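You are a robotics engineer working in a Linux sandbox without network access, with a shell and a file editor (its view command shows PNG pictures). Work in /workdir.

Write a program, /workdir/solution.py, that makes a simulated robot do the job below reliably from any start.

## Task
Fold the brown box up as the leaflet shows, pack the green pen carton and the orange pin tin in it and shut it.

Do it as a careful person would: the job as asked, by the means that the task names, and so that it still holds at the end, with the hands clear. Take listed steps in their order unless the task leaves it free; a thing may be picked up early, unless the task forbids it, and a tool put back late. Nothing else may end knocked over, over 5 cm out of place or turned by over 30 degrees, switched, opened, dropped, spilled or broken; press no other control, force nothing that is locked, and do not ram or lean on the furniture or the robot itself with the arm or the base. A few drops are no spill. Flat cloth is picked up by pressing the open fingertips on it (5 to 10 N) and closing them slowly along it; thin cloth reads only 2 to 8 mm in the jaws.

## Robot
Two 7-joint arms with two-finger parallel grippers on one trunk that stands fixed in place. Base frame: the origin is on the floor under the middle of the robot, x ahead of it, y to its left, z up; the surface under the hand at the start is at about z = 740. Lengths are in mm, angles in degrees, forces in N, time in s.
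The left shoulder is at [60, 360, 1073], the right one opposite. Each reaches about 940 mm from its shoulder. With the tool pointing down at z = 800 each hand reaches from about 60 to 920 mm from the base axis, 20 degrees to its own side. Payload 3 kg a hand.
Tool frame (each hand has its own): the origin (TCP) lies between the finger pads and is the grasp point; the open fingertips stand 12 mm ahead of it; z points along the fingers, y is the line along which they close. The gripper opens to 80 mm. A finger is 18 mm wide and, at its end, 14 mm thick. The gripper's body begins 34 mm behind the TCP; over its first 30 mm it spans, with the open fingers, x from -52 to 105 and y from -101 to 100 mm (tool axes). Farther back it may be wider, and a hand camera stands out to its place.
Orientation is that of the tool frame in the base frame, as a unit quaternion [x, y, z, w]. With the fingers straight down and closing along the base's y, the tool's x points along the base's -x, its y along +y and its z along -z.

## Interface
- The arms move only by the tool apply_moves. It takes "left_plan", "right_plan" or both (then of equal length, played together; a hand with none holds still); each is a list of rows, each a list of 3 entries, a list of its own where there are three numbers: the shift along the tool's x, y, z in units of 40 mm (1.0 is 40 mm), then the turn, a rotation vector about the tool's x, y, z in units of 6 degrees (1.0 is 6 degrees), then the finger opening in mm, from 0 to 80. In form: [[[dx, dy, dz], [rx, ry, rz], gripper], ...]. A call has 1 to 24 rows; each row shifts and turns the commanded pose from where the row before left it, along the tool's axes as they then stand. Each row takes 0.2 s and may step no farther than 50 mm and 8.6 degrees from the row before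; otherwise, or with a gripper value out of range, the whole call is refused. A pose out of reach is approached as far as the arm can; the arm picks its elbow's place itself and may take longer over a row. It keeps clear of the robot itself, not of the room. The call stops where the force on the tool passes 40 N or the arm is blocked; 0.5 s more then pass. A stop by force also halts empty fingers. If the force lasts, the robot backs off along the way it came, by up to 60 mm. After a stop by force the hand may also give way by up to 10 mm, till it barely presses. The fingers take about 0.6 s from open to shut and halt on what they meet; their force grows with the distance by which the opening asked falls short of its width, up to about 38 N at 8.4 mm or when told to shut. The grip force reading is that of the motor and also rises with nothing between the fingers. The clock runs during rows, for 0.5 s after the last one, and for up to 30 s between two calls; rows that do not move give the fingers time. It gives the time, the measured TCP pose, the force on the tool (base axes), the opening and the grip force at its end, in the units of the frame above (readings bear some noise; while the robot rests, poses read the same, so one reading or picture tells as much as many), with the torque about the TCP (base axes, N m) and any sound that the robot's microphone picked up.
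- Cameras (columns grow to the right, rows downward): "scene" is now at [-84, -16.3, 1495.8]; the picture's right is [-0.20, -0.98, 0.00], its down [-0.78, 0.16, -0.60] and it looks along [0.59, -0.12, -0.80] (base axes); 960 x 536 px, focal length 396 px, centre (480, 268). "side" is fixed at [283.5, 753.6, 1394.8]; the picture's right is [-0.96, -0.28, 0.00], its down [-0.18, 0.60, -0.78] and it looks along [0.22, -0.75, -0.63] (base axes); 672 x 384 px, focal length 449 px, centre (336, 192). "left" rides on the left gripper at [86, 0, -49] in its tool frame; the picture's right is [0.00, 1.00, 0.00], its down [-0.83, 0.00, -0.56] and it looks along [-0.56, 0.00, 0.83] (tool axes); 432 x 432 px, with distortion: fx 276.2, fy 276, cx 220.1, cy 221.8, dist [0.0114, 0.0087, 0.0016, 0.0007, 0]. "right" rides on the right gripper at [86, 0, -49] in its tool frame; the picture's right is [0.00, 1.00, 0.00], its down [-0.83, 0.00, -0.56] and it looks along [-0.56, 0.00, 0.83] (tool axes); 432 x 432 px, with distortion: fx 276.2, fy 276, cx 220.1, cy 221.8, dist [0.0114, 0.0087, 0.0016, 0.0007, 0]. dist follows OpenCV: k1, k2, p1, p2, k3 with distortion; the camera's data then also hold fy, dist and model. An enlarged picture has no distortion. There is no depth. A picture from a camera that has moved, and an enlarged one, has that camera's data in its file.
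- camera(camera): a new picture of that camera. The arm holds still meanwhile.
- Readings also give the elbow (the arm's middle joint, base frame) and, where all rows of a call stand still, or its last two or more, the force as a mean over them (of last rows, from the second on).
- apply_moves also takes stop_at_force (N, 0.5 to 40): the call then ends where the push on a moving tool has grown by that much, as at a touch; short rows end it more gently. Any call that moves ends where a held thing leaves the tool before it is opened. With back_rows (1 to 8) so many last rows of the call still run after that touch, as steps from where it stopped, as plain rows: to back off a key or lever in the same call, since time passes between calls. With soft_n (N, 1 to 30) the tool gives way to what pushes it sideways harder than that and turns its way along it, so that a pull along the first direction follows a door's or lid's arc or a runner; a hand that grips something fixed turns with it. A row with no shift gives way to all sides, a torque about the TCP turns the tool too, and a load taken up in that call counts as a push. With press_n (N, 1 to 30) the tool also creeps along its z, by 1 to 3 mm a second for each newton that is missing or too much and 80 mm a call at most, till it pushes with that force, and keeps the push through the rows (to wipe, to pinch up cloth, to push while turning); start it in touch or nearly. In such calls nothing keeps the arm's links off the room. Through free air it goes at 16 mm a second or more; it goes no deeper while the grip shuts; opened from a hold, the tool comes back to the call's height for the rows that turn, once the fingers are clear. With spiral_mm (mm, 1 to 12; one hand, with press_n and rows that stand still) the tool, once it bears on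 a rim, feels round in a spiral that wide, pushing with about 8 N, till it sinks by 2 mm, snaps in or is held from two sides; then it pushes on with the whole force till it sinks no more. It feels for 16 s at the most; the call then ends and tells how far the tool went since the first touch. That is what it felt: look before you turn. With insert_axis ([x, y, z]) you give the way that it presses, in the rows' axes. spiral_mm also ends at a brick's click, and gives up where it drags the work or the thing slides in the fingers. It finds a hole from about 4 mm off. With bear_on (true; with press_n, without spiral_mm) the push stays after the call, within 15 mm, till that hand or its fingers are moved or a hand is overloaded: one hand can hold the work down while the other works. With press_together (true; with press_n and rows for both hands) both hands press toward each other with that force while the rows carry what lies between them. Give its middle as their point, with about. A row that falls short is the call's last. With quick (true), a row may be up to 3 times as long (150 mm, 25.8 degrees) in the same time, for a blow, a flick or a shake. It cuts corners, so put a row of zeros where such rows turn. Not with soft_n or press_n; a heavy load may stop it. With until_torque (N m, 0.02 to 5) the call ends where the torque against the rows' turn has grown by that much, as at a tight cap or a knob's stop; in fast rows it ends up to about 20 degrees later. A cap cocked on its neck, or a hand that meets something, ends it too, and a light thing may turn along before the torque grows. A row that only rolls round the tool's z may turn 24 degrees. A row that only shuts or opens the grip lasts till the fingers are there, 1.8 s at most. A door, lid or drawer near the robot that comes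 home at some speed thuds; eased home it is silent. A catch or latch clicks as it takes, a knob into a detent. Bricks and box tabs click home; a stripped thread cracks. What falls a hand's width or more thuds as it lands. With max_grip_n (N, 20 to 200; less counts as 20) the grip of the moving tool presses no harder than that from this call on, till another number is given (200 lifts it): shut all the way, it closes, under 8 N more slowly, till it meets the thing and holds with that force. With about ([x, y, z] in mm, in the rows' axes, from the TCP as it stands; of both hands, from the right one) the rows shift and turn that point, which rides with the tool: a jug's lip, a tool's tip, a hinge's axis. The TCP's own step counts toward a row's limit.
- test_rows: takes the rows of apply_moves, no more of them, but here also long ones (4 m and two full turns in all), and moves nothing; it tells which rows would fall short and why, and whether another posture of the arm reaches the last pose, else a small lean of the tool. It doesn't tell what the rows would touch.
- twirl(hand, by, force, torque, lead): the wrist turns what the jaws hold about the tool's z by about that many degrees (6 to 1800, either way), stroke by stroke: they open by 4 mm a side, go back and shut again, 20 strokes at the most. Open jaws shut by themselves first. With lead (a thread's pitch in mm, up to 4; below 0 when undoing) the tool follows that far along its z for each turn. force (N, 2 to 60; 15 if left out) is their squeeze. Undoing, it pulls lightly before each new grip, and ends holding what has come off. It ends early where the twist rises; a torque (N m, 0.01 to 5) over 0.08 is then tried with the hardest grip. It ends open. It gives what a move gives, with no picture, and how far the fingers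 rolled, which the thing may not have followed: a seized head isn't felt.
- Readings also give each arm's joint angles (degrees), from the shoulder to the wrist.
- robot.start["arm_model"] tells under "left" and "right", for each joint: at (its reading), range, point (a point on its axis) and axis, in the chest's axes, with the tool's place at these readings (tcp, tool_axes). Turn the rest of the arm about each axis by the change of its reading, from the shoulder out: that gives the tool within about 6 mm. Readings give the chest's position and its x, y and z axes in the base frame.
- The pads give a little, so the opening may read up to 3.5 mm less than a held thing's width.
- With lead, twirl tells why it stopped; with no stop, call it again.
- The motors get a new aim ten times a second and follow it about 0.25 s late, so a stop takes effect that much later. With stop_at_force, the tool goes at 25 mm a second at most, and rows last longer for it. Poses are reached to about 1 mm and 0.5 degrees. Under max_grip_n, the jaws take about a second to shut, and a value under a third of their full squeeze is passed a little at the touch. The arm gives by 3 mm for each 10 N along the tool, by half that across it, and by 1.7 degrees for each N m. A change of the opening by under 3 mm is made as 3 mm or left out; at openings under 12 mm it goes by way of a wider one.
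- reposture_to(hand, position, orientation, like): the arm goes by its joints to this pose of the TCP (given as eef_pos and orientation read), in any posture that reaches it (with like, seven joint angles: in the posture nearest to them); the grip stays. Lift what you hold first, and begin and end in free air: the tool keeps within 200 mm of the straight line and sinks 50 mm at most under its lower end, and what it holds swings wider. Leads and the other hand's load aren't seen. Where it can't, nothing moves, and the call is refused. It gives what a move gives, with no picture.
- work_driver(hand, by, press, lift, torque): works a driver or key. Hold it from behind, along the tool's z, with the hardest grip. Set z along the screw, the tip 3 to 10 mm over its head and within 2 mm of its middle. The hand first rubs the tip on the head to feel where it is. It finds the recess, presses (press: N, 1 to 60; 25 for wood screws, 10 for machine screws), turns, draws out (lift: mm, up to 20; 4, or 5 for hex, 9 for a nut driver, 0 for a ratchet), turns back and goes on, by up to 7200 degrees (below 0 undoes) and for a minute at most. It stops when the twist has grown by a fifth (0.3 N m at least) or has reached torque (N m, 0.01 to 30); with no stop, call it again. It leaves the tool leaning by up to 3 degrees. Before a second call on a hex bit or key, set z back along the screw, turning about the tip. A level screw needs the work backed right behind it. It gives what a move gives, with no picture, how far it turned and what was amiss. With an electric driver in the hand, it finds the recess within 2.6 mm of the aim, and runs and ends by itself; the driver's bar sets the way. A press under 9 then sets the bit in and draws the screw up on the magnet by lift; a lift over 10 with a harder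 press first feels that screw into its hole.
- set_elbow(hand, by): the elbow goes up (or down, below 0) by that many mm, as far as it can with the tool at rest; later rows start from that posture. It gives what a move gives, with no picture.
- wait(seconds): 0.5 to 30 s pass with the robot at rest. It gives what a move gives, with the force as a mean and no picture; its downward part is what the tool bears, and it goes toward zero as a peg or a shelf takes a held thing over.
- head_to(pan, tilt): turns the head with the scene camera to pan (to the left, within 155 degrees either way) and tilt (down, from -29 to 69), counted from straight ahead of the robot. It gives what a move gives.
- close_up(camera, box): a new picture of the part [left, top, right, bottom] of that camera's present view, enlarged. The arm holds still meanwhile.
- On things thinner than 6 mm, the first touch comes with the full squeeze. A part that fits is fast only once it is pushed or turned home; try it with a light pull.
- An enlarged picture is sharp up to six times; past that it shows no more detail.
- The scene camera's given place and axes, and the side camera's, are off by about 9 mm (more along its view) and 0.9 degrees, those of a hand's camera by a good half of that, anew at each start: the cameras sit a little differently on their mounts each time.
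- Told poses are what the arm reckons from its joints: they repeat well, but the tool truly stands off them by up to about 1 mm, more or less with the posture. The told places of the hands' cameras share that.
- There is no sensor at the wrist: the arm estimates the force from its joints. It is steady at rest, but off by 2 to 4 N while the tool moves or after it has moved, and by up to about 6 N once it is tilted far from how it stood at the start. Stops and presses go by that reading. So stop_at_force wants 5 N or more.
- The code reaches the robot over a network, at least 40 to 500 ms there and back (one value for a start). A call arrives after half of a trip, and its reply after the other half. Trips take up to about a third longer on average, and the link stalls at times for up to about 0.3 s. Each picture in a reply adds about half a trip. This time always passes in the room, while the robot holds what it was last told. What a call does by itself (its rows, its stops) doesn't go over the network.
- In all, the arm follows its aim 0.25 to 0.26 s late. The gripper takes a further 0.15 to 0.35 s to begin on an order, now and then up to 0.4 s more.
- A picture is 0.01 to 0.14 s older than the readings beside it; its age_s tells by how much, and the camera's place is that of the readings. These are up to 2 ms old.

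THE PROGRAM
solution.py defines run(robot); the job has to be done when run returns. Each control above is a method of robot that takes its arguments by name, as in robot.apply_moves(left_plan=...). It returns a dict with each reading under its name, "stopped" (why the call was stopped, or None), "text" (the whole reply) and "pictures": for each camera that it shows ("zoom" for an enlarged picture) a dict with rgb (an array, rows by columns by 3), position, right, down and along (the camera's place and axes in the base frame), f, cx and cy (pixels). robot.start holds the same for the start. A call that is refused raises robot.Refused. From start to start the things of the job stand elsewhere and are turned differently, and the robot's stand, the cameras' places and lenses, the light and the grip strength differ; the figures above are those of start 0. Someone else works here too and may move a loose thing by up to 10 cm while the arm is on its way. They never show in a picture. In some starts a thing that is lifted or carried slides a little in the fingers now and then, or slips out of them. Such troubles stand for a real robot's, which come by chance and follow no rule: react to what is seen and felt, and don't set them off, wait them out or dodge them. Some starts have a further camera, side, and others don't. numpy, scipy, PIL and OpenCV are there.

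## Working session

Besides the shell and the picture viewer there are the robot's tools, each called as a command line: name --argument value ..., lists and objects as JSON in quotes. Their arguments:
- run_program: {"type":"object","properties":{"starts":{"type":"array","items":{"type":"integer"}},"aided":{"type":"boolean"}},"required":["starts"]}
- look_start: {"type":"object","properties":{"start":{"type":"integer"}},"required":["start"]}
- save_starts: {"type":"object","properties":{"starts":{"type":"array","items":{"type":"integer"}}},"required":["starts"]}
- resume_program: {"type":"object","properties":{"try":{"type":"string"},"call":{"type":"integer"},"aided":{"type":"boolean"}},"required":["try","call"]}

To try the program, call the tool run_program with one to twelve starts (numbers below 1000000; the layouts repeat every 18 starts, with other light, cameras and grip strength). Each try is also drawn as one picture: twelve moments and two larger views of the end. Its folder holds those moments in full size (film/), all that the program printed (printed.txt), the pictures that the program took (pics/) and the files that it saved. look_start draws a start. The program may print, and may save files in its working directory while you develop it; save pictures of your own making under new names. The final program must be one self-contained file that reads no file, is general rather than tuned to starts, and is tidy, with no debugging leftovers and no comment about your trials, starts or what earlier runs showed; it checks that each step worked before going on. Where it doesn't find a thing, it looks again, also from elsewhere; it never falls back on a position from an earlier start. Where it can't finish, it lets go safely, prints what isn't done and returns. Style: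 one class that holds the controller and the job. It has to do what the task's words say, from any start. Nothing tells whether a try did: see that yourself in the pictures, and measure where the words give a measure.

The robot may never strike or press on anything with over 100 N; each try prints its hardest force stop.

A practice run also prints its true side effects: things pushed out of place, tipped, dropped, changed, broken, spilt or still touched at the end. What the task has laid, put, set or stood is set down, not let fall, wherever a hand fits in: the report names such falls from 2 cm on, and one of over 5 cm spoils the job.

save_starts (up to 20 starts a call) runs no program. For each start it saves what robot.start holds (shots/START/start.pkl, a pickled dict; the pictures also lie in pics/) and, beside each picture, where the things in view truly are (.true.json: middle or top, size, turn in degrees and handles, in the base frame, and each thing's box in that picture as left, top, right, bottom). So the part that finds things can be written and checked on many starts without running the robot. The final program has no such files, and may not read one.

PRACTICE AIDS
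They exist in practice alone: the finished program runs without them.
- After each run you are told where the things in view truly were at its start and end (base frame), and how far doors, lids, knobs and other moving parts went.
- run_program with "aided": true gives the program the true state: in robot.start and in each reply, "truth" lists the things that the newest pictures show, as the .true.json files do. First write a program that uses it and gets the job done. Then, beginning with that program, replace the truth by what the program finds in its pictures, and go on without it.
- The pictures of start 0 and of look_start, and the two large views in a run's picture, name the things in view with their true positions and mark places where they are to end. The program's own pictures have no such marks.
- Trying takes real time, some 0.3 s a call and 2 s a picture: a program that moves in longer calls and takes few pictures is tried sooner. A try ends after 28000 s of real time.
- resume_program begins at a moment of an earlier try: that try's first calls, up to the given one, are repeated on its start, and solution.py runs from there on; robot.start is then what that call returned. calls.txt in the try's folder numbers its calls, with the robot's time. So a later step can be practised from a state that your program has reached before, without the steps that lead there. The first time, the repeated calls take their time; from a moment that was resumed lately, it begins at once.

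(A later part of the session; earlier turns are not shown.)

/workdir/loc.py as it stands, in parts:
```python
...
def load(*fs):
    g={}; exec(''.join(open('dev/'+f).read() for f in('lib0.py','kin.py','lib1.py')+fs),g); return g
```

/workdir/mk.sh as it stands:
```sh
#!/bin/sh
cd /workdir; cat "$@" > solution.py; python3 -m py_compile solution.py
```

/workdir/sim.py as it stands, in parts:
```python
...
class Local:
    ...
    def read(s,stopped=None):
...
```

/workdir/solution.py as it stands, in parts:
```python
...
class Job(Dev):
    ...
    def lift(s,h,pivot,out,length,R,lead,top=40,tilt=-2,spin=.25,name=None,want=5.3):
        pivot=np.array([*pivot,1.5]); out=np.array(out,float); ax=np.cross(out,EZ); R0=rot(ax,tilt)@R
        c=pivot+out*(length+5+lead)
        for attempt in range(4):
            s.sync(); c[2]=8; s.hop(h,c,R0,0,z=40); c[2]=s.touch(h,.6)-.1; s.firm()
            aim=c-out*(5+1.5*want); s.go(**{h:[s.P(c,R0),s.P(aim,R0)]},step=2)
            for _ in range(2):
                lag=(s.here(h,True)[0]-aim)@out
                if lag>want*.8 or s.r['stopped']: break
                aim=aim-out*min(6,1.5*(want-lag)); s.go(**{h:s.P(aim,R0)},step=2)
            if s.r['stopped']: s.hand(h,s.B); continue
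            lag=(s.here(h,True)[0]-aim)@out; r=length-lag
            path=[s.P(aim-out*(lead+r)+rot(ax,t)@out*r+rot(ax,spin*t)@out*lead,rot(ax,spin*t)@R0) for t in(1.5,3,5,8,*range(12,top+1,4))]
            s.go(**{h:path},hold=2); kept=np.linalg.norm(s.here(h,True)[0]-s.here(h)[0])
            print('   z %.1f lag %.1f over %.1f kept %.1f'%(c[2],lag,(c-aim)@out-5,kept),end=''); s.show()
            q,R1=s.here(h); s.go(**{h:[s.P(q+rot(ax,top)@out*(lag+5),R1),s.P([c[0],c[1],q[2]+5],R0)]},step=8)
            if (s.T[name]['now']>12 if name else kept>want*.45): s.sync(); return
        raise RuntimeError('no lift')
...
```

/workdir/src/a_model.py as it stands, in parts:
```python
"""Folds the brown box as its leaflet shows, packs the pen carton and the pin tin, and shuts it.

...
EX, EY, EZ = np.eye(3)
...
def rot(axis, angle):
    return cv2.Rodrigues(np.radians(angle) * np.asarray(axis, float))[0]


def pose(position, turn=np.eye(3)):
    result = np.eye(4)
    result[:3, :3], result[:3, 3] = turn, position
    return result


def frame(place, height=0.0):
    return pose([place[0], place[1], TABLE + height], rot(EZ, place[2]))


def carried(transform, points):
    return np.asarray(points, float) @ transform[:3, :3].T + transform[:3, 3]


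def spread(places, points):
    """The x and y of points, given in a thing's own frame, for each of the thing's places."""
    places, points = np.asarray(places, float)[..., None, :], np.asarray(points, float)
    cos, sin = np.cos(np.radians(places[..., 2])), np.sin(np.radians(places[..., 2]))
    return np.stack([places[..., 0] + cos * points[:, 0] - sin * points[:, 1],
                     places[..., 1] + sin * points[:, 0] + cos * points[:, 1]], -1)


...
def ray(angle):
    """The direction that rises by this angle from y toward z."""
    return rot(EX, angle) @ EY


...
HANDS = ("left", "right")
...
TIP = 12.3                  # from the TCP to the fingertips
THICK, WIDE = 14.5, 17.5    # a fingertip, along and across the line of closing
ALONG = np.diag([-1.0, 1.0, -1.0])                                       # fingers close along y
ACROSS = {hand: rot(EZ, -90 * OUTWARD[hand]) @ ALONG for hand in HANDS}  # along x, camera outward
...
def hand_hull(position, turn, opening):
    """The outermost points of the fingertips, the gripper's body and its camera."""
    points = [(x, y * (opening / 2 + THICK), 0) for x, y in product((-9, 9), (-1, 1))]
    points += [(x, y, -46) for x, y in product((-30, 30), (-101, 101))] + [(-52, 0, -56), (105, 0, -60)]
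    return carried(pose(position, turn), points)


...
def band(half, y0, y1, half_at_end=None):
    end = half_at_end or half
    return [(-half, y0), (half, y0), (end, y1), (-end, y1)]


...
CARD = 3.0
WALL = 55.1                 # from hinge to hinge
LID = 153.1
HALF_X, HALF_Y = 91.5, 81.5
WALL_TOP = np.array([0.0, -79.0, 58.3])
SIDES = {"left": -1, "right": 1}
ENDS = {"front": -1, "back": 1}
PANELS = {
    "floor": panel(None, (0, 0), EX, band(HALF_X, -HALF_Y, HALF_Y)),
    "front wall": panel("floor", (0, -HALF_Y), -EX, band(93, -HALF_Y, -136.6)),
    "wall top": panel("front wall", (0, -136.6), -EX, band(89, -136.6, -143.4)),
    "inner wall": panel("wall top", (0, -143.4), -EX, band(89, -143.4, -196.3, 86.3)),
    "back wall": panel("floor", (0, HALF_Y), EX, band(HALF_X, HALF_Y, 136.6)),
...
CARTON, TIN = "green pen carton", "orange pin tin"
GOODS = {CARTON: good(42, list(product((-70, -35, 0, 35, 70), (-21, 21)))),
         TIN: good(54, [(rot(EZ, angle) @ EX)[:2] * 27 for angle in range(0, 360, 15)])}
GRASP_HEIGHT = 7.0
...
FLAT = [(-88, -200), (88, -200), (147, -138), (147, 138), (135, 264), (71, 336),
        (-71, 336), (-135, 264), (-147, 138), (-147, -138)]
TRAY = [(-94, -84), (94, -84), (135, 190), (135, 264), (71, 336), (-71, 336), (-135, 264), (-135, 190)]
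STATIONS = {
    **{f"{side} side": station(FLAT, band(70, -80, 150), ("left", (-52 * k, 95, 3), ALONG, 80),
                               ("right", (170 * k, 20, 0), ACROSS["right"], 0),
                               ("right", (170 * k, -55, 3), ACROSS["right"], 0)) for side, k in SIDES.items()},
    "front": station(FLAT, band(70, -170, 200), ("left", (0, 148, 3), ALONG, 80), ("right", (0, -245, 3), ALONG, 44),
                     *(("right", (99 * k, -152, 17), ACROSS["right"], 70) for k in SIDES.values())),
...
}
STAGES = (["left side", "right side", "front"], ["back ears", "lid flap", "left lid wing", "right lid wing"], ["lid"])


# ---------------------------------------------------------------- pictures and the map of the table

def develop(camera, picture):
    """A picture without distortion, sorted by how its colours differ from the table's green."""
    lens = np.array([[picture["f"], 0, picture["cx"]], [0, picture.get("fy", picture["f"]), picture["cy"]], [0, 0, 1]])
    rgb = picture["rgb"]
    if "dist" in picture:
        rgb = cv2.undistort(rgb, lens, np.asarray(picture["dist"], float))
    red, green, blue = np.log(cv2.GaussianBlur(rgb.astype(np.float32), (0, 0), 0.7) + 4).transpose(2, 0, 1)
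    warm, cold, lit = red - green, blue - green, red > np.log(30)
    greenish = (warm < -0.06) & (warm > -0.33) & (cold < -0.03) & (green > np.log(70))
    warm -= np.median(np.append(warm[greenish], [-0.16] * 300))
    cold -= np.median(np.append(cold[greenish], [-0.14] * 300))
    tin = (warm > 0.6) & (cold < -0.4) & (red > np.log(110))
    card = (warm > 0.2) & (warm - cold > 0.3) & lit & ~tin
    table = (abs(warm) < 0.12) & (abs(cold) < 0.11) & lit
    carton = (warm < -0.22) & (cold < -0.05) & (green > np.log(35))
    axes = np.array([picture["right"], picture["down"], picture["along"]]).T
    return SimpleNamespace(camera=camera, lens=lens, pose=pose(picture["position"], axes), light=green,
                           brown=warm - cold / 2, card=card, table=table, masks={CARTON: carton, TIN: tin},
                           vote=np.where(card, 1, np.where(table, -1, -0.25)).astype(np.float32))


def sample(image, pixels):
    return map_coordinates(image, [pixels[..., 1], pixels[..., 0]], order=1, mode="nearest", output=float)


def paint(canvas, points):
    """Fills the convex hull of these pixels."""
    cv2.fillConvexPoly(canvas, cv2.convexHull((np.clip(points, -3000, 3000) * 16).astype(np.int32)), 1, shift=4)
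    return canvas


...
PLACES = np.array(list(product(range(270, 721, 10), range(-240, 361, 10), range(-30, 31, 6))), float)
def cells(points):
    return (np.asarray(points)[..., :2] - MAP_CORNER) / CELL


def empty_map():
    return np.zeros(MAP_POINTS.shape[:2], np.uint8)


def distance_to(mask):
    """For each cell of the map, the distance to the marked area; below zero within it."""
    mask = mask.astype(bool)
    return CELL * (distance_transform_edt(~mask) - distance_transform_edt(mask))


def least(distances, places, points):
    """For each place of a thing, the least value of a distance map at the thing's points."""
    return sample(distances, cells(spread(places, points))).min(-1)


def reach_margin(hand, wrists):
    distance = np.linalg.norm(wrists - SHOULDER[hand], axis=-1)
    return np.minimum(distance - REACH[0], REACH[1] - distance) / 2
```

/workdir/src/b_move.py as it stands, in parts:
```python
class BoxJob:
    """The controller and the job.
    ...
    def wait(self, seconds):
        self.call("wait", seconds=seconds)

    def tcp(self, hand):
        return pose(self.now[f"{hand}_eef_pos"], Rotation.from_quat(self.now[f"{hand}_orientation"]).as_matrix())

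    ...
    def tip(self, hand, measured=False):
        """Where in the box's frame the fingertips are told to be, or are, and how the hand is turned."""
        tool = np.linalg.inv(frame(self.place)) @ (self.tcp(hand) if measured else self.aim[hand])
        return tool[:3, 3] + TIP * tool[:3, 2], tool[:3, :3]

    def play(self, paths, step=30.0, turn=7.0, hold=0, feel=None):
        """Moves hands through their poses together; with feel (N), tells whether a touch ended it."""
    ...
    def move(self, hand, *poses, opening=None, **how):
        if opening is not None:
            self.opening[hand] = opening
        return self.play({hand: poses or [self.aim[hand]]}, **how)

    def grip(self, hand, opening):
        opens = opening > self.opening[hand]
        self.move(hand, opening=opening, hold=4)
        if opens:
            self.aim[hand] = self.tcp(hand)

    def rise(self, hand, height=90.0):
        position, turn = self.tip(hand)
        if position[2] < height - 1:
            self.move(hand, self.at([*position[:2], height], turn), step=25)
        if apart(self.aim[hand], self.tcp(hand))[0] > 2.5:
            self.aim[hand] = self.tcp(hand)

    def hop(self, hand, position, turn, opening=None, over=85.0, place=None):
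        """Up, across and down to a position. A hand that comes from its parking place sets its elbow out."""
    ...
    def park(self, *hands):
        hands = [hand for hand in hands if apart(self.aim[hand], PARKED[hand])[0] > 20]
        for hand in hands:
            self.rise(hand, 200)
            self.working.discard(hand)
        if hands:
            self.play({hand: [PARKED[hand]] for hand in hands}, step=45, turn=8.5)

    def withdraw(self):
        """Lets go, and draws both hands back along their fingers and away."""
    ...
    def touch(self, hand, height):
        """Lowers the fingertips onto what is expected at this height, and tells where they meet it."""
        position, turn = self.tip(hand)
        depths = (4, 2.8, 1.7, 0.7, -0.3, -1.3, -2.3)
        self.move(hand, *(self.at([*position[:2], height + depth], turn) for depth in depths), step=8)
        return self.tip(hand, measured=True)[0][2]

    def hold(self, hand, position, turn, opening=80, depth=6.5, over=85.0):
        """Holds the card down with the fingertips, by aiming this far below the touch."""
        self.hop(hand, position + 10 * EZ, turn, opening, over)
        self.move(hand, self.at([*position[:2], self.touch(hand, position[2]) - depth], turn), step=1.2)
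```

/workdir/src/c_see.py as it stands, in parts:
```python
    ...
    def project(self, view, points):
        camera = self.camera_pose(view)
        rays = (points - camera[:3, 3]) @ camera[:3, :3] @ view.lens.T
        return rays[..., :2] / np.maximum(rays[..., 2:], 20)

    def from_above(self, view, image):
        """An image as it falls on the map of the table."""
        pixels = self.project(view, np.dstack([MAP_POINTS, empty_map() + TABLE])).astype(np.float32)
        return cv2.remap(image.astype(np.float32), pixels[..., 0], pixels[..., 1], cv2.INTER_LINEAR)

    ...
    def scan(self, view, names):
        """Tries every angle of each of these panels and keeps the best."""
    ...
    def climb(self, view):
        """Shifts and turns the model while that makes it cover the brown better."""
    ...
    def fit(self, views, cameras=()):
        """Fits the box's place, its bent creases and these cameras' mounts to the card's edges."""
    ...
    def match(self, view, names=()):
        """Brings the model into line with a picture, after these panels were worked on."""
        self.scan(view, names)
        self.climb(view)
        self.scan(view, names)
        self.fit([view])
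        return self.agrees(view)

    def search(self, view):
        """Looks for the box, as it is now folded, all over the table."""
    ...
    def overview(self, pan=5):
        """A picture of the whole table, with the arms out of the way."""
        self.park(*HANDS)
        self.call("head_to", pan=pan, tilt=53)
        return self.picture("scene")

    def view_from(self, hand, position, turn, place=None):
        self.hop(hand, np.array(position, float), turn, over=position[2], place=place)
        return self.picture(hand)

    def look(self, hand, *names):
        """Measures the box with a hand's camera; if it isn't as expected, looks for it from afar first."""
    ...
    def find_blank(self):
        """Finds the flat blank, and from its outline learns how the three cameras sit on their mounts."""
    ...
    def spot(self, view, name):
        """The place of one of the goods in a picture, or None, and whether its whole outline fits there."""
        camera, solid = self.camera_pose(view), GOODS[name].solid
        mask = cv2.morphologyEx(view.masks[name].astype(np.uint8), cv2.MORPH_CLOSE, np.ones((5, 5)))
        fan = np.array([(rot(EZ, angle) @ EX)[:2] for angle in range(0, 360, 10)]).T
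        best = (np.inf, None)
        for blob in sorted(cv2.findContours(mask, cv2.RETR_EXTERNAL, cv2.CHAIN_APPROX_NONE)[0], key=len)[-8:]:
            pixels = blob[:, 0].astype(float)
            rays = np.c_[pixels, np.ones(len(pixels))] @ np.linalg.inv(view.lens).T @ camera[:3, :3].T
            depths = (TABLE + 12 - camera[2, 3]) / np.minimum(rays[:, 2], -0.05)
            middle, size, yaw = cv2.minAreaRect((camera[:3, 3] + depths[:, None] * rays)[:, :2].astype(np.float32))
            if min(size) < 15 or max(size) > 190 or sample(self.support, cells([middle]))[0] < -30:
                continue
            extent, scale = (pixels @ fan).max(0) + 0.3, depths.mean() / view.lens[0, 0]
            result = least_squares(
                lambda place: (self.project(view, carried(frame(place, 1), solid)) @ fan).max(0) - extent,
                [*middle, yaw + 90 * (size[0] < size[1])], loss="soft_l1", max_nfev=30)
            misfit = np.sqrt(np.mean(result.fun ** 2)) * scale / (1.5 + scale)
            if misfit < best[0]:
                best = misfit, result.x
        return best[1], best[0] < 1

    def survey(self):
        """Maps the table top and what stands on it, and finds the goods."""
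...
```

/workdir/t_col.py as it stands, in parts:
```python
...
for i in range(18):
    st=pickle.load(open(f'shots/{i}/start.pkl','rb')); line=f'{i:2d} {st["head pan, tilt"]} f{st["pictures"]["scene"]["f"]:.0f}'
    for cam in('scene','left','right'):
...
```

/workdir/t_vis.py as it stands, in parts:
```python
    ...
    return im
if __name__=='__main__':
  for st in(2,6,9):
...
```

View /workdir/m1.png

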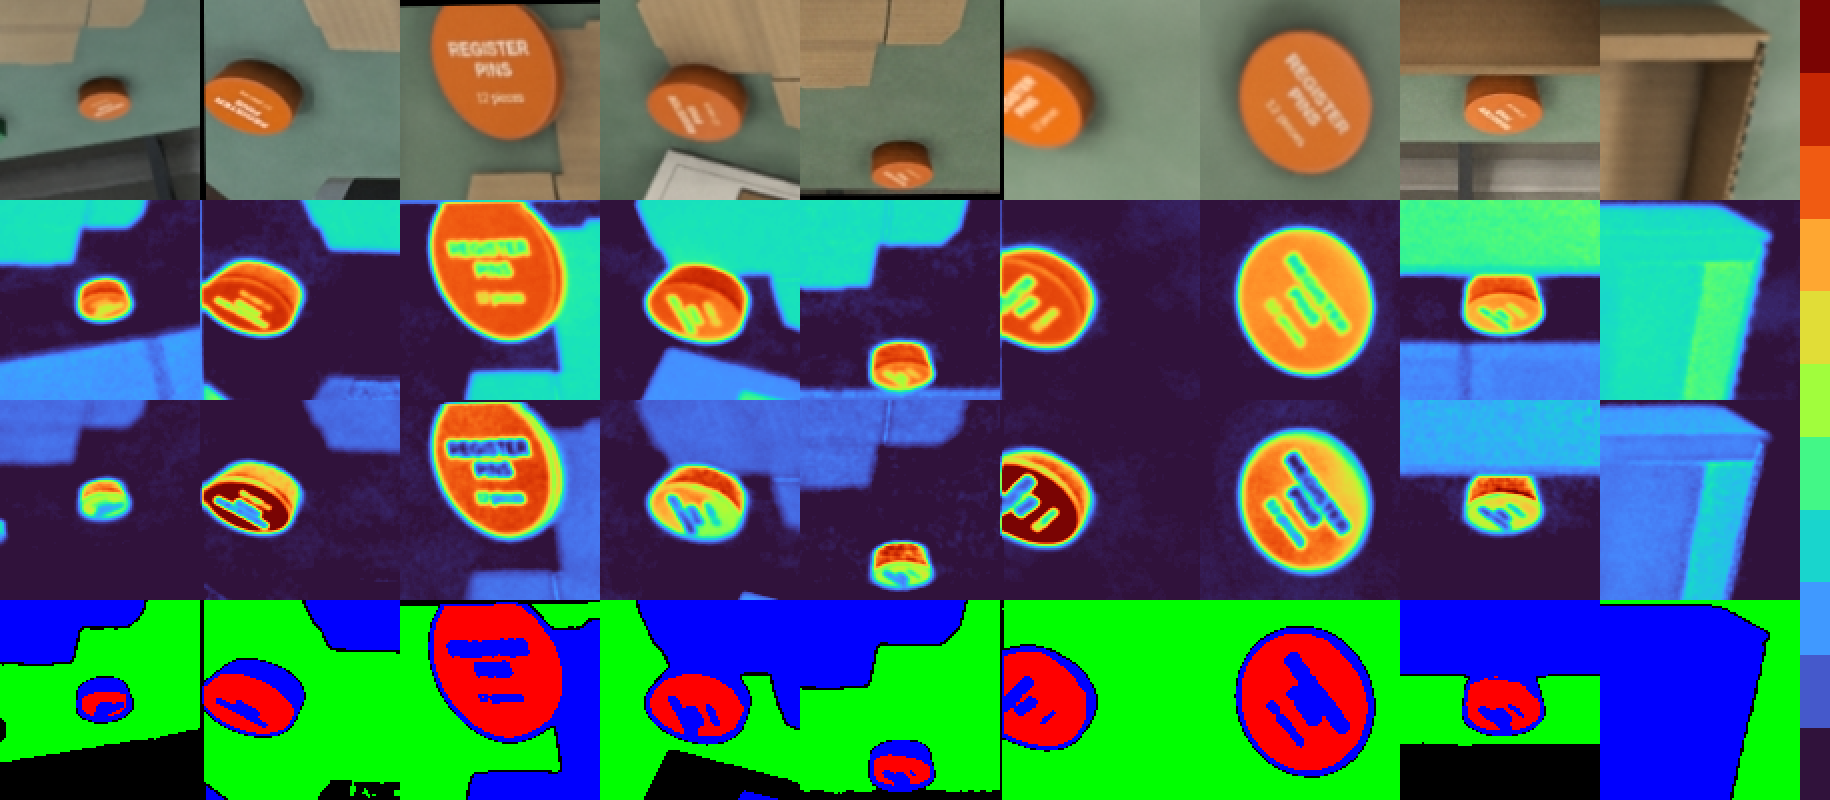

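```bash
cd /workdir; python - <<'E'
import re
p='src/a_model.py'; t=open(p).read()
t=t.replace("tin = (warm > 0.6) & (cold < -0.4) & (red > np.log(110))","tin = (warm > 0.58) & (cold < -0.38) & (red > np.log(55))")
open(p,'w').write(t)
p='src/c_see.py'; t=open(p).read()
t=t.replace("""        self.scan(view, names)
        self.climb(view)
        self.scan(view, names)
        self.fit([view])
        return""","""        for _ in range(2):
            self.scan(view, names)
            self.climb(view)
            self.fit([view])
        return""")
t=t.replace("""            extent, scale = (pixels @ fan).max(0) + 0.3, depths.mean() / view.lens[0, 0]
            result = least_squares(
                lambda place: (self.project(view, carried(frame(place, 1), solid)) @ fan).max(0) - extent,
                [*middle, yaw + 90 * (size[0] < size[1])], loss="soft_l1", max_nfev=30)
""","""            scale = depths.mean() / view.lens[0, 0]
            result = least_squares(errors, [*middle, yaw + 90 * (size[0] < size[1])], args=(pixels,),
                                   loss="soft_l1", max_nfev=30)
""")
t=t.replace("""        best = (np.inf, None)
        for blob""","""
        def errors(place, pixels):
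            excess = (self.project(view, carried(frame(place, 1), solid)) @ fan).max(0) - (pixels @ fan).max(0)
            return excess - np.clip(excess.mean(), -1, 2.5)

        best = (np.inf, None)
        for blob""")
open(p,'w').write(t)
E
cat > src/d_room.py <<'E'
    # ------------------------------------------------------------ making room

    def clearance(self, places, points):
        """How far points of a thing stay from what stands on the table; the leaflet leans back by half its height."""
        return sample(self.clear, cells(spread(places, points) - 0.5 * points[:, 2:] * (1, 0))).min(-1)

    def margin(self, name, places):
        """The least of clearance, support and reach that a step has with the box at these places."""
        room = STATIONS[name]
        margins = [self.clearance(places, room.points), least(self.support, places, room.support)]
        margins += [reach_margin(hand, spread(places, [wrist])[..., 0, :]) for hand, wrist in room.wrists]
        return np.min(margins, 0)

    def route(self, first):
        """A place for the box for each step from this one on, with as few shifts as leave enough room."""
        place, route = self.place, {}
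        for stage in STAGES:
            stage = stage if route else stage[stage.index(first):] if first in stage else []
            margins = {name: self.margin(name, PLACES) for name in stage}
            for i, name in enumerate(stage):
                for end in range(len(stage), i, -1):
                    shared = np.min([margins[other] for other in stage[i:end]], 0)
                    if shared.max() > 8:
                        break
                if min(self.margin(other, place) for other in stage[i:end]) < min(12, shared.max() - 6):
                    effort = np.linalg.norm((PLACES - place) * (1, 1, 4), axis=1)
                    place = PLACES[np.argmax(np.minimum(shared, 30) - 0.03 * effort)]
                route[name] = place
        return route

    def swept(self, route):
        """The distance map of the area that the card and the fingertips cover along a route."""
        area, previous = empty_map(), self.place
        for name, place in route.items():
            points = STATIONS[name].points
            paint(area, cells(spread(place, points[points[:, 2] < 25])))
            paint(area, cells(spread([previous, place], FLAT if name in STAGES[0] else TRAY).reshape(-1, 2)))
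            previous = place
        return distance_to(area)

    def make_room(self, name):
        """Puts goods that are in the way aside, and shifts the box to where this step can be done."""
        for _ in range(5):
            route = self.route(name)
            for item in GOODS:
                if item in self.goods and least(self.swept(route), self.goods[item], GOODS[item].outline) < 5:
                    self.insist(f"putting the {item} aside", lambda: self.put_aside(item, route))
            if np.array_equal(route[name], self.place):
                return
            try:
                self.drag(name, route[name])
            except InterruptedError:
                self.withdraw()
            self.look("right")
        if self.margin(name, self.place) < -10:
            raise RuntimeError("there is no room to work")

    def drag(self, name, goal):
        """Slides the blank under the holding hand, or the tray by its front wall."""
        if name in STAGES[0]:
            hand = "left"
            self.park("right")
            self.hold(hand, np.array([-25.0, 30.0, CARD]), ALONG, depth=4.5)
        else:
            hand = "right"
            self.park("left")
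            self.pinch_front_wall()
        shift = frame(goal) @ np.linalg.inv(frame(self.place))
        self.move(hand, shift @ self.aim[hand], step=12, turn=2, hold=2)
        self.place = goal
        if hand == "right":
            self.grip(hand, 40)
        self.rise(hand)
        self.park("left")

    # ------------------------------------------------------------ the goods

    def locate(self, name):
        """Measures one of the goods from right above it; if it isn't there, looks round for it."""
        elsewhere = [(0, -60, 260), (0, -260, 260), (180, -260, 260), (-120, -260, 260)]
        for stand in [None] * 4 + elsewhere + [None] * 3:
            if name in self.goods:
                x, y, _ = self.goods.pop(name)
                view = self.view_from("right", (0, 0, 120), ALONG, place=(x, y, 0))
                place, whole = self.spot(view, name)
                if place is not None:
                    self.goods[name] = place
                    if whole and np.hypot(place[0] - x, place[1] - y) < 30:
                        return place
            else:
                view = self.overview() if stand is None else self.view_from("right", stand, ALONG)
                place, _ = self.spot(view, name)
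                if place is not None:
                    self.goods[name] = place
        raise RuntimeError(f"the {name} can't be found")

    def grasp_margin(self, name, places, box):
        """How clear a hand on one of the goods stays of other things, of the other one and of the box's walls."""
        hull = hand_hull(GRASP_HEIGHT * EZ, ALONG, GOODS[name].width + 16)
        walls = paint(empty_map(), cells(spread(box, band(HALF_X + 3, -HALF_Y - 3, HALF_Y))))
        margins = [self.clearance(places, hull * (1, 1, 0.3)), reach_margin("right", places[:, :2])]
        if self.angle["front wall"] > 45 or box is not self.place:
            margins.append(least(distance_to(walls), places, hull[:8]))
        for other in self.goods.keys() - {name}:
            taken = distance_to(paint(empty_map(), cells(spread(self.goods[other], GOODS[other].outline))))
            margins.append(least(taken, places, np.vstack([GOODS[name].outline, hull[:4, :2]])) - 5)
        return np.min(margins, 0)

    def pick(self, name):
        """Takes one of the goods with the right hand."""
        self.park("left")
        self.move("right", opening=80)
        x, y, yaw = self.locate(name)
        yaws = [(yaw + 45) % 180 - 45] if name == CARTON else range(-30, 121, 15)
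        places = np.array([(x, y, yaw) for yaw in yaws], float)
        place = places[np.argmax(np.minimum(self.grasp_margin(name, places, self.place), 20)
                                 - 0.02 * abs(places[:, 2] - 45))]
        inside = self.in_box(name, 0) and self.angle["front wall"] > 45
        self.hop("right", 32 * EZ, ALONG, GOODS[name].width + (10 if inside else 16), place=place)
        if self.move("right", self.at((13 if inside else GRASP_HEIGHT + 1) * EZ, ALONG, place), step=4, feel=12):
            raise InterruptedError("the fingers met something")
        self.grip("right", GOODS[name].width - 8)
        self.check_grip(name)

    def check_grip(self, name):
        if abs(self.now["right_opening"] - GOODS[name].width + 1.5) > 4:
            raise InterruptedError(f"the {name} isn't in the fingers")

    def put(self, name, place, height, over):
        """Carries what the right hand holds to a place and sets it down there."""
        try:
            self.hop("right", (height + 14) * EZ, ALONG, over=over, place=place)
            self.check_grip(name)
        except InterruptedError:
            self.goods[name] = np.append(self.tcp("right")[:2, 3], 0)
            raise
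        self.move("right", self.at(height * EZ, ALONG, place), step=3, feel=10)
        self.goods[name] = np.array(place, float)
        self.grip("right", GOODS[name].width + 10)
        self.rise("right")

    def put_aside(self, name, route):
        area, outline = self.swept(route), GOODS[name].outline
        places = np.array(list(product(range(240, 800, 12), range(-420, 300, 12), range(-30, 121, 15))), float)
        room = np.min([least(area, places, outline) - 10, least(self.support, places, outline) - 10,
                       self.grasp_margin(name, places, route["lid"])], 0)
        effort = np.linalg.norm(places[:, :2] - self.goods[name][:2], axis=1)
        place = places[np.argmax(np.minimum(room, 20) - 0.02 * effort)]
        self.pick(name)
        self.put(name, place, GRASP_HEIGHT + 0.5, over=80 if self.angle["left side"] > 10 else 36)
        self.locate(name)
        return least(area, self.goods[name], outline) >= 5

    def in_box(self, name, margin):
        """Whether one of the goods lies within the walls, by this margin."""
        outline = np.c_[spread(self.goods[name], GOODS[name].outline), np.zeros(len(GOODS[name].outline))]
        x, y, _ = carried(np.linalg.inv(frame(self.place)), outline).T
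        return abs(x).max() < 92 - margin and -76 + margin < y.min() and y.max() < 80 - margin

    def pack(self, name):
        """Lays one of the goods in the box: the carton toward the front, the tin behind it."""
        y, yaw = (-17, 0) if name == CARTON else (36, 90)
        self.look("right")
        if name in self.goods and self.in_box(name, 5):
            self.locate(name)
            if self.in_box(name, 5):
                return True
        self.pick(name)
        self.put(name, [*spread(self.place, [(0, y)])[0], self.place[2] + yaw], 13, over=80)
        self.locate(name)
        return self.in_box(name, 5)

E
cat > src/e_fold.py <<'E'
    # ------------------------------------------------------------ folding

    def insist(self, what, step, tries=4):
        """Repeats a step until it reports that it worked."""
        for _ in range(tries):
            try:
                if step():
                    return
            except InterruptedError:
                self.withdraw()
        raise RuntimeError(f"{what} failed")

    def take_hold(self, hand, position, turn, opening=80, *names):
        """Puts one hand down on the card, then measures the box with the other."""
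        other = HANDS[hand == "left"]
        for _ in range(3):
            place = self.place
            if other in self.working:
                self.hop(other, np.array([0, 290 if other == "left" else -160, 200]), ACROSS[other])
            self.hold(hand, np.array(position, float), turn, opening)
            self.look(other, *names)
            if hand in self.working and np.abs((self.place - place) * (1, 1, 2)).max() < 10:
                return
        raise RuntimeError("the box can't be held")

    def push_edge(self, hand, edge, out, turn, want):
        """Pushes the closed fingers against a flat card's edge till they lag by about so much.

        Returns where they are told to be, and the lag.
        """
        start = edge + out * (5 + THICK)
        self.hop(hand, start + 8 * EZ, turn, 0, over=80)
        start[2] = max(self.touch(hand, 0.6) - 0.1, -1.0)
        aim, lag = start - out * 5, 0.0
        self.move(hand, self.at(start, turn), step=2)
        for _ in range(3):
            aim = aim - out * min(8, 1.5 * (want - lag))
            self.move(hand, self.at(aim, turn), step=2)
            lag = (self.tip(hand, measured=True)[0] - aim) @ out
            if lag > 0.8 * want:
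                break
        return aim, lag

    def lift(self, hand, name, turn):
        """Raises a flat panel by friction on its edge, far enough for a fingertip to get under it."""
        part = PANELS[name]
        turn = rot(part.axis, -2) @ turn
        aim, lag = self.push_edge(hand, part.hinge + part.out * part.length, part.out, turn, 5.3)
        radius = part.out * (part.length - lag)
        pivot = aim - THICK * part.out - radius
        path = [(pivot + rot(part.axis, angle) @ radius + rot(part.axis, angle / 4) @ part.out * THICK,
                 rot(part.axis, angle / 4) @ turn) for angle in (1.5, 3, 5, *range(8, 41, 4))]
        self.move(hand, *(self.at(*point) for point in path), hold=2)
        position, leaning = path[-1]
        self.move(hand, self.at(position + rot(part.axis, 40) @ part.out * (lag + 5), leaning),
                  self.at([*(aim + part.out * 13)[:2], position[2] + 5], turn), step=8)

    def fold(self, hand, name, top, shift=(0, 0, 0), opening=0):
        """Bends a raised panel over to an angle and holds it there till the crease has set."""
        part, turn = PANELS[name], ACROSS[hand]
        hinge = part.hinge + shift + CARD / 2 * EZ
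        lead = part.out * (THICK if part.out[0] else WIDE / 2)

        def arc(angles, grip):
            for angle in angles:
                along, normal = rot(part.axis, angle) @ part.out, rot(part.axis, angle) @ EZ
                edge = hinge + along * (part.length - grip * (angle < 60)) - CARD / 2 * normal
                position = edge - 12 * (EZ if angle < 90 else along) + lead
                position[2] = max(position[2], 3 + 0.65 * (angle - 6) if angle < 60 else 0)
                yield self.at(position, turn)

        self.hop(hand, hinge + CARD / 2 * EZ + part.out * (part.length + 6) + lead, turn, opening)
        self.move(hand, *arc([*range(6, top, 7), top], 2), step=8)
        self.wait(5)
        self.move(hand, *arc(range(top, int(top * 0.43), -12), 0), step=14)

    def stand_up(self, hand, name, enough, top, turn, **how):
        """Lifts and folds a panel until it stays up by enough."""
        for _ in range(4):
            if self.angle[name] > enough:
                break
            if self.angle[name] < 10:
                self.lift(hand, name, turn)
            else:
                self.fold(hand, name, top, **how)
            self.look(hand, name)
        return self.angle[name] > enough

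    def fold_side(self, side):
        name = f"{side} side"
        self.make_room(name)
        self.take_hold("left", (-52 * SIDES[side], 95, CARD), ALONG, 80, name)
        return self.stand_up("right", name, 76, 148, ACROSS["right"], shift=(0, -75, 0))

    def fold_ear(self, hand, side, end):
        """Hooks an ear inward with one finger, then pinches it to its side wall till the crease has set."""
        name, k, m, turn = f"{side} {end} ear", SIDES[side], ENDS[end], ACROSS[hand]

        def at(x, y, opening=70, height=27, turn=turn):
            """The outer finger's pad, x inward from the ear's hinge and y toward the box's middle."""
            return self.at(np.array([k * (HALF_X - x - opening / 2), m * (78.3 - y), height]), turn)

        if self.angle[name] < 45:
            leaning = rot(EY, 3 * k) @ turn
            self.hop(hand, np.array([k * (HALF_X - 9), m * 120.3, 17]), leaning, 70)
            self.move(hand, *(at(x, y, 70, 17, leaning) for x, y in ((0, -42), (18, -42), (34, -34), (42, -20), (42, -10))),
                      step=10)
            self.move(hand, at(20, -40), at(0, -74), step=14)
        else:
            self.hop(hand, np.array([k * (HALF_X - 35), m * 152.3, 27]), turn, 70)
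        self.move(hand, at(-42, -74), at(-42, -30), at(-38, 0), at(-36, 12), step=14)
        self.move(hand, at(-12, 20, 36), opening=36, step=4)
        self.move(hand, at(-2, 24, 14), opening=14, step=4)
        self.wait(4)
        self.move(hand, at(-3, 24, 40), opening=40, step=7)
        self.move(hand, at(-4, 24), opening=70, step=8)
        self.move(hand, at(-12, 24), at(-12, 24, height=85), step=25)
        self.look(hand, name)

    def fold_ears(self, end):
        names = [f"{side} {end} ear" for side in SIDES]
        if end == "front":
            self.make_room("front")
            self.take_hold("left", (0, 148, CARD), ALONG, 80, *names)
        else:
            self.make_room("back ears")
            self.take_hold("right", WALL_TOP, ACROSS["right"], 80, *names)
        for side, name in zip(SIDES, names):
            if self.angle[name] < 72:
                self.fold_ear("right" if end == "front" else "left", side, end)
        return all(self.angle[name] >= 72 for name in names)

    def front_stand(self, y, z, tilt, opening, leading=False):
        """The right hand in the plane of the front wall's roll: its outer finger's pad, or its inner finger's back."""
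        turn = rot(EX, tilt)
        shift = -(opening / 2 + THICK) if leading else opening / 2
        return self.at(np.array([0, y, z]) + shift * turn @ EY, turn @ ALONG)

    def lift_front_wall(self):
        """Raises the front wall's three panels by friction on the far edge, which sets the first crease."""
        length = -PANELS["inner wall"].solid[:, 1].min() - HALF_Y
        aim, lag = self.push_edge("right", -(HALF_Y + length) * EY, -EY, rot(EX, -2) @ ALONG, 3.4)
        pivot = aim[1] + THICK + length - lag

        def at(radius, angle, tilt):
            _, y, z = radius * ray(180 - angle)
            return self.front_stand(pivot + y, aim[2] + z, tilt, 0, leading=True)

        radius = length - lag
        self.move("right", *(at(radius, angle, 0.35 * angle - 2) for angle in (1, 2, 3, 5, *range(8, 45, 4))))
        self.wait(2)
        self.move("right", at(radius, 36, 11), at(radius + 10, 28, 11), self.front_stand(-215, 25, 5, 0, True), step=12)
        return aim[2]

    def roll_front_wall(self, level):
        """Curls the front wall up and over the ears with the back of a finger, then closes the fingers round it."""
        def on_edge(wall, top, tilt, inner=13, push=1):
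            slope = wall + top + inner
            _, y, z = (np.array([0, -HALF_Y, CARD / 2 + level]) + WALL * ray(180 - wall) + 6.8 * ray(180 - wall - top)
                       + 52.9 * ray(180 - slope) + CARD / 2 * ray(270 - slope) - push * ray(180 - wall - top / 2)
                       - 11 * ray(180 - max(slope, 90 - tilt)))
            return self.front_stand(y, z + THICK * max(0, ray(slope + tilt - 180)[2]), tilt, 44, leading=True)

        self.hop("right", np.array([0, -251.5, 30]), ALONG, 44, over=30)
        self.move("right", self.front_stand(-205, 10 + level, 1, 44, True),
                  self.front_stand(-200, 3 + level, 0, 44, True), step=12)
        for stretch in ([(5, 2, 0, 2, 2.5), (7, 6, 0, 5, 3), (11, 10, 0, 9, 3), (20, 14, 0, 13, 3), (27, 20, 0, 14, 3)],
                        [(30, 32, 0, 14, 3), (31, 45, 0, 14, 2), (34, 58, 5)],
                        [(44, 66, 12), (56, 70, 18), (68, 72, 22)], [(76, 76, 24), (80, 84, 24)]):
            self.move("right", *(on_edge(*point) for point in stretch), step=8)
        for y, z, tilt, opening in ((-85, 33, 20, 44), (-84, 29, 10, 41), (-84, 26, 0, 35)):
            self.move("right", self.front_stand(y, z + level, tilt, opening), opening=opening, step=3, turn=2.5, hold=1)

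    def seat_front_wall(self):
        """Pinches the doubled wall, presses it down with the palm and rocks it till both tabs click home."""
        def at(y, z):
            return self.at(np.array([0, y, z]), ALONG)

        for y, opening in ((-70.5, 29), (-74, 22), (-76, 14), (-78, 8), (-78, 0)):
            with suppress(InterruptedError):
                self.move("right", at(y, 25), opening=opening, step=2, hold=2)
        for depth in (6, 5, 4):
            with suppress(InterruptedError):
                self.move("right", at(-78, 15), at(-78, depth), opening=0, step=1.5, hold=1)
            with suppress(InterruptedError):
                self.move("right", at(-78, 14), opening=6, step=3, hold=2)
                self.aim["right"] = self.tcp("right")
                self.move("right", *(at(y, depth + 1) for y in (-78, -82, -74, -82, -74, -78)), step=1.5)
            if self.clicks >= 2:
                break
        self.move("right", at(-78, 14), step=3)
        self.grip("right", 40)
        if self.clicks < 2:
            self.move("right", at(-70, 14), at(-70, 3), step=1, hold=2)

    def fold_front_wall(self):
        names = ("front wall", "wall top", "inner wall")
        self.make_room("front")
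        self.take_hold("left", (0, 148, CARD), ALONG, 80, *names)
        self.clicks = 0
        self.roll_front_wall(self.lift_front_wall())
        self.seat_front_wall()
        if self.clicks >= 2:
            self.angle.update({name: 90.0 for name in PANELS if name in names or "side" in name or "front" in name})
        self.rise("right")
        self.look("right", *names * (self.clicks < 2))
        return self.clicks >= 2

    def pinch_front_wall(self):
        self.hop("right", np.array([0, -78, 28]), ALONG, 40)
        self.grip("right", 0)
        if not 6 < self.now["right_opening"] < 14:
            raise InterruptedError("the front wall isn't in the fingers")

    def hold_lid(self, name):
        self.make_room(name)
        self.take_hold("right", (0, 156, CARD + 2.1), rot(EX, 14) @ ACROSS["right"], 70, name)

    def fold_flap(self):
        """The flap stays short of square, as its spring against the front wall is what keeps the lid shut."""
        self.hold_lid("lid flap")
        return self.stand_up("left", "lid flap", 50, 112, ALONG, opening=50)

    def fold_wing(self, side):
        name = f"{side} lid wing"
        self.hold_lid(name)
        return self.stand_up("left", name, 86, 165, ACROSS["left"], shift=(0, 8, 0))

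    def behind_lid(self, angle, opening):
        """The left hand, leaning back, with the back of its leading finger on the lid's outer face."""
        turn = rot(EX, -30) @ ALONG
        if angle <= 60:
            point = 209 * ray(angle) + 15 * turn[:, 2]
        else:
            wall = min(angle, 100) - np.clip((angle - 60) / 2, 0, 10)
            inset = 15 + (max(0, angle - 100) * 0.9 if opening else 0)
            point = WALL * ray(wall) + (LID + 0.8 - inset) * ray(angle) + CARD / 2 * ray(angle - 90)
        return self.at(point + [0, HALF_Y, CARD / 2] + turn[:, 1] * (opening / 2 + THICK), turn)

    def get_behind_lid(self, angle, opening):
        goal = np.linalg.inv(frame(self.place)) @ self.behind_lid(angle, opening)
        position, turn = goal[:3, 3] + TIP * goal[:3, 2], goal[:3, :3]
        self.hop("left", position + 60 * EY, turn, opening, over=200)
        self.move("left", self.at(position, turn), step=20)

    def fold_back_wall(self):
        """Lifts the lid by its flap, then pushes it upright from behind, while the other hand holds the tray."""
        def on_flap(angle, off=0):
            tilt = angle * 45 / 70 - 10
            return self.at((WALL + LID + min(angle / 4, 3)) * ray(angle) + (14 + off) * ray(90 + tilt)
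                           + [0, HALF_Y, CARD / 2], rot(EX, tilt) @ ALONG)

        self.make_room("lid")
        self.park("left")
        self.look("right", "back wall")
        self.pinch_front_wall()
        self.look("left", "back wall")
        if self.angle["back wall"] < 15:
            self.hop("left", np.array([0, 289.7, 90]), ALONG, 56)
            self.move("left", on_flap(0, 50), on_flap(0), step=12)
            self.grip("left", 0)
            self.move("left", *(on_flap(angle) for angle in range(0, 71, 5)), step=18)
            self.wait(3)
            self.move("left", *(on_flap(angle) for angle in range(70, 34, -5)), step=18)
            self.grip("left", 56)
            self.move("left", on_flap(35, 60))
        self.get_behind_lid(20, 0)
        self.move("left", *(self.behind_lid(angle, 0) for angle in range(25, 111, 5)), step=20)
        self.wait(3)
        self.move("left", *(self.behind_lid(angle, 0) for angle in range(105, 19, -5)), step=20)
        self.move("left", frame(self.place) @ pose(50 * EY) @ np.linalg.inv(frame(self.place)) @ self.aim["left"])
        self.park("left")
        self.grip("right", 40)
        self.look("right", "back wall")
        return self.angle["back wall"] > 25

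    def astride_lid(self, angle, gap=1):
        """The open left hand with one finger behind the back wall and the other pressing the lid to an angle."""
        turn, slope = rot(EX, -30) @ ALONG, np.radians(180 - angle)
        y = HALF_Y + CARD / 2 + gap - 80 * turn[1, 1]
        z = max(WALL + CARD / 2 + CARD / 2 / np.cos(slope) + (HALF_Y - y + back * turn[1, 1]) * np.tan(slope)
                + back * turn[2, 1] for back in (0, THICK))
        return self.at(np.array([0, y, z]) + 40 * turn[:, 1], turn)

    def on_flap(self, lid, flap, lean, radius=29, off=0):
        """The right hand's fingertips against the flap's outer face."""
        turn = rot(EX, lean) @ ACROSS["right"]
        return self.at([0, HALF_Y - off, WALL + CARD / 2] + LID * ray(lid) + radius * ray(lid + flap)
                       + CARD / 2 * ray(lid + flap - 90) + WIDE / 2 * turn[:, 0], turn)

    def shut(self):
        """Brings the lid over, tucks its flap in behind the front wall and presses the lid home."""
        self.make_room("lid")
        self.look("right", "back wall", "lid")
        turn = rot(EX, 45) @ ACROSS["right"]
        self.hold("right", WALL_TOP - WIDE / 2 * turn[:, 0], turn, 60, depth=5, over=100)
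        first = int(max(20, self.angle["back wall"] + self.angle["lid"] - 8))
        self.get_behind_lid(first, 80)
        self.move("left", *(self.behind_lid(angle, 80) for angle in range(first, 101, 5)), step=18)
        self.move("left", *(self.behind_lid(angle, 80) for angle in range(max(first, 103), 143, 3)),
                  self.astride_lid(143), step=10)
        position, turn = self.tip("right")
        self.move("right", self.at(position + 7 * EZ, turn), self.at(position + [0, -50, 10], turn), step=10)
        self.move("left", *(self.astride_lid(angle) for angle in (146, 150, 155, 159)), step=4)
        self.move("right", self.on_flap(159, 45, 40, off=45), self.on_flap(159, 45, 40, off=15), step=15)
        self.move("right", *(self.on_flap(159, flap, max(25, 53.5 - 0.3 * flap)) for flap in range(45, 109, 9)), step=4)
        self.play({"left": [self.astride_lid(angle) for angle in range(160, 168)],
                   "right": [self.on_flap(160 + i, 108, 25, 29 - i / 2) for i in range(8)]}, step=3)
        position, turn = self.tip("right")
        self.move("right", self.at(position + [0, -12, 2], turn), self.at(position + [0, -60, 20], turn), step=8)
        self.move("left", *(self.astride_lid(angle) for angle in range(168, 183, 2)), step=3)
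        self.wait(3)
        self.move("left", self.astride_lid(180, 3), self.astride_lid(170, 6), self.astride_lid(150, 20), step=5)
        self.park("left")
        self.angle.update({"back wall": 89.0, "lid": 91.0, "lid flap": 86.0})
        self.look("right", "lid", "back wall")
        return self.angle["back wall"] > 80 and self.angle["back wall"] + self.angle["lid"] > 172

    # ------------------------------------------------------------ the job

    def run(self):
        steps = [(f"folding the {side} side up", lambda side=side: self.fold_side(side)) for side in SIDES]
        steps += [("folding the front ears in", lambda: self.fold_ears("front")),
                  ("rolling the front wall over them", self.fold_front_wall),
                  ("folding the back ears in", lambda: self.fold_ears("back")),
                  ("folding the lid's flap", self.fold_flap)]
        steps += [(f"folding the lid's {side} wing", lambda side=side: self.fold_wing(side)) for side in SIDES]
        steps += [("folding the back wall up", self.fold_back_wall)]
        steps += [(f"packing the {name}", lambda name=name: self.pack(name)) for name in GOODS]
        steps += [("shutting the lid", self.shut)]
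        try:
            self.find_blank()
            self.survey()
            while steps:
                self.insist(*steps[0])
                steps.pop(0)
            self.park(*HANDS)
            print("The box is folded, packed and shut.")
        except (RuntimeError, InterruptedError, self.robot.Refused) as trouble:
            self.withdraw()
            print(f"Stopped: {trouble}. Not done: {'; '.join(what for what, _ in steps)}.")


def run(robot):
    BoxJob(robot).run()
E
cat > b.sh <<'E'
#!/bin/sh
# b.sh [dev files]: builds solution.py
cat src/a_model.py src/b_move.py src/c_see.py src/d_room.py src/e_fold.py "$@" > solution.py
python -m py_compile solution.py
E
chmod +x b.sh; ./b.sh; wc solution.py
cat > t_plan.py <<'E'
import pickle,sys,time,json,numpy as np,cv2
exec(open('solution.py').read())
np.set_printoptions(precision=0,suppress=True,linewidth=200)
class Fake:
    def __init__(s,i): s.start=pickle.load(open(f'shots/{i}/start.pkl','rb'))
def setup(i):
    j=BoxJob(Fake(i)); v=develop('scene',j.robot.start['pictures']['scene']); tr={t['name']:t for t in json.load(open(f'shots/{i}/pics/000_scene.true.json'))['things']}
    ok=j.search(v); tp=np.array([*tr['brown box']['centre'][:2],tr['brown box']['yaw']]); err=j.place-tp
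    # shift the camera so that the blank lies where it truly does
    v.pose=frame(tp)@np.linalg.inv(frame(j.place))@v.pose; j.place=tp
    j.overview=lambda *a:v; j.survey(); return j,v,tr,ok,err
if __name__=='__main__':
  ims=[]
  for i in range(18):
    j,v,tr,ok,err=setup(i); t=time.time(); R=j.route('left side'); dt=time.time()-t; area=j.swept(R)
    print(i,ok,err,j.place,end=' | '); last=j.place
    for n,p in R.items():
        if p is not last: print(p,end=' ')
        print(''.join(w[0] for w in n.split()),'%.0f'%j.margin(n,p),end=' '); last=p
    im=np.dstack([j.from_above(v,j.robot.start['pictures']['scene']['rgb'][...,c]) for c in(2,1,0)]).astype('u1'); im[j.clear<0]=im[j.clear<0]//2+np.array([0,0,120],'u1'); im[abs(j.support)<4]=(255,255,0); im[abs(area)<4]=(255,0,255)
    for n in GOODS:
        if n not in j.goods: print('NO',n,end=''); continue
        e=np.hypot(*(j.goods[n][:2]-tr[n]['centre'][:2])); print('| e%.0f'%e,end=' ')
        if least(area,j.goods[n],GOODS[n].outline)<5:
            j.pick=lambda n:0; j.locate=lambda n:0
            def put(n,p,*a,**k): j.goods[n]=p
            j.put=put; g=j.goods[n]; j.put_aside(n,R); p=j.goods[n]
            print(p,'%.0f %.0f %.0f'%(least(area,p,GOODS[n].outline),least(j.support,p,GOODS[n].outline),j.grasp_margin(n,p[None],R['lid'])[0]),end='')
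        cv2.polylines(im,[cv2.convexHull(cells(spread(j.goods[n],GOODS[n].outline)).astype('i4'))],True,(0,255,255),1)
    print()
    for n,p in R.items(): cv2.polylines(im,[cells(spread(p,band(91,-81,81))).astype('i4')],True,(255,255,255) if n in STAGES[0] else (0,0,0),1)
    im=np.ascontiguousarray(im.transpose(1,0,2)[::-1,::-1]); cv2.putText(im,str(i),(3,20),0,.7,(0,255,255),2); ims.append(im)
  cv2.imwrite('m0.png',np.vstack([np.hstack(ims[i:i+4]) for i in range(0,16,4)]+[np.hstack(ims[16:]+[ims[0]*0]*2)])); print(dt)
E
python t_plan.py
```

```text
 1157  7007 59816 solution.py
0 False [ -7. -10.  -0.] [574.  65. -14.] | [480.  40. -18.] ls 84 rs 31 f 46 [480. -90.  -6.] be 69 lf 73 llw 30 rlw 32 l 54 | e4 [ 672. -192.   30.] 45 33 20| e7 [336. 288. -30.] 34 36 25
1 False [-5.  7. -1.] [479.  23.   1.] | ls 40 rs 20 f 39 [520. -70.   6.] be 69 lf 63 llw 30 rlw 34 l 54 | e5 | e3 
2 True [-11.  -9.   0.] [463. 215. -18.] | [400. 110. -18.] ls 35 rs 30 f 32 [490. -60.  18.] be 19 lf 20 llw 15 rlw 16 [510. -50.  12.] l 32 | e0 [ 708. -120.   15.] 18 27 12| e3 [660.   0.  15.] 21 158 9
3 False [38. 28. -0.] [418. 165.   2.] | [410. 110. -12.] ls 67 rs 30 f 44 [430.  30. -30.] be 50 lf 32 llw 32 rlw 32 l 12 | e14 [636. -60.  15.] 30 51 35| e15 [660.  24. 120.] 31 146 20
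4 False [ 8. 28.  1.] [413.  92. -17.] | [380. 200. -30.] ls 34 rs 18 f 19 [ 390. -200.    6.] be 26 lf 29 llw 29 rlw 29 [ 490. -190.    6.] l 26 | e22 [ 720. -264.   90.] 102 28 25| e21 [ 636. -300.    0.] 32 32 19
5 True [13. 17.  0.] [493. 136.   8.] | [420.  70.   0.] ls 32 rs 30 f 32 [520. -80.  12.] be 50 lf 52 llw 31 rlw 36 l 35 | e3 [ 756. -168.   15.] 58 27 17| e1 
6 True [ 3. -7.  0.] [535. 147.  23.] | [420.  70.   0.] ls 32 rs 30 f 32 [570. -10.  12.] be 33 lf 31 llw 31 rlw 31 l 28 | e8 [ 756. -108.    0.] 15 14 6| e10 [732. -24.   0.] 17 95 2
7 True [-6. -9. -1.] [574. 239.   0.] | [470.   0.   0.] ls 31 rs 31 f 31 [520. -70.   6.] be 63 lf 60 llw 30 rlw 35 l 48 | e1 [ 720. -144.   30.] 31 39 28| e1 [720. -60. -30.] 36 149 13
8 True [-4. -7. -0.] [538. 124. -23.] | [ 510. -110.   -6.] ls 29 rs 29 f 31 [ 490. -110.    6.] be 33 lf 30 llw 30 rlw 30 l 18 | e8 [ 756. -276.   15.] 40 9 3| e11 
9 True [-1. 35.  0.] [372. 118.   0.] | [410.  90.  -6.] ls 79 rs 31 f 47 [550. -40.  24.] be 56 lf 32 llw 31 rlw 33 [560. -40.  18.] l 32 | e9 [ 372. -240.    0.] 29 29 19| e7 
10 False [19. -2. -0.] [418. 260. -17.] | [430. 130. -24.] ls 41 rs 32 f 36 [580.   0.  30.] be 32 lf 28 llw 32 rlw 25 [600.  10.  24.] l 32 | e11 [744. -96.   0.] 21 29 7| e10 [756. -24.  30.] 9 95 -9
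11 True [ 6. 15.  0.] [427. 126.   6.] | [360.  50.   0.] ls 23 rs 19 f 19 [ 390. -160.    6.] be 31 lf 23 llw 23 rlw 24 [ 410. -160.    0.] l 31 | e2 [ 612. -192.   30.] 31 39 32| e2 
12 True [-6.  2. -1.] [441. 186. -11.] | [420.  80. -18.] ls 37 rs 30 f 31 [520. -30.  24.] be 17 lf 16 llw 17 rlw 16 [500. -20.  12.] l 31 | e4 [ 660. -156.    0.] 39 53 24| e5 [696. -48.  30.] 30 155 23
13 False [18. 11.  1.] [410. 121. -18.] | ls 40 rs 33 f 30 [410. -90. -30.] be 37 lf 31 llw 40 rlw 32 [460. -90. -12.] l 32 | e11 [684. -72.  45.] 40 109 21| e12 
14 True [ 9. 18.  0.] [580.  28. -13.] | [530. -40. -24.] ls 53 rs 33 f 31 [500. -20. -18.] be 32 lf 32 llw 32 rlw 31 l 17 | e2 [ 768. -144.   90.] 32 67 6| e1 
15 True [-7.  0.  0.] [449.   3. -20.] | ls 68 rs 56 f 21 be 51 lf 40 llw 21 rlw 40 l 25 | e3 [ 732. -204.   15.] 99 36 18| e3 
16 False [ 8. 27. -0.] [478. 103.  -8.] | [470. -40. -18.] ls 30 rs 24 f 24 [ 490. -120.    0.] be 29 lf 29 llw 29 rlw 29 [450.  40.   6.] l 30 | e21 [ 744. -192.    0.] 49 41 23| e20 
17 True [25. -3. -1.] [448. 276. -13.] | [410. 110. -12.] ls 46 rs 30 f 39 [580.   0.  18.] be 28 lf 31 llw 30 rlw 28 l 24 | e0 [732. -96.   0.] 13 17 -1| e3 [732. -12.  15.] 12 95 -5
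0.8138701915740967
```

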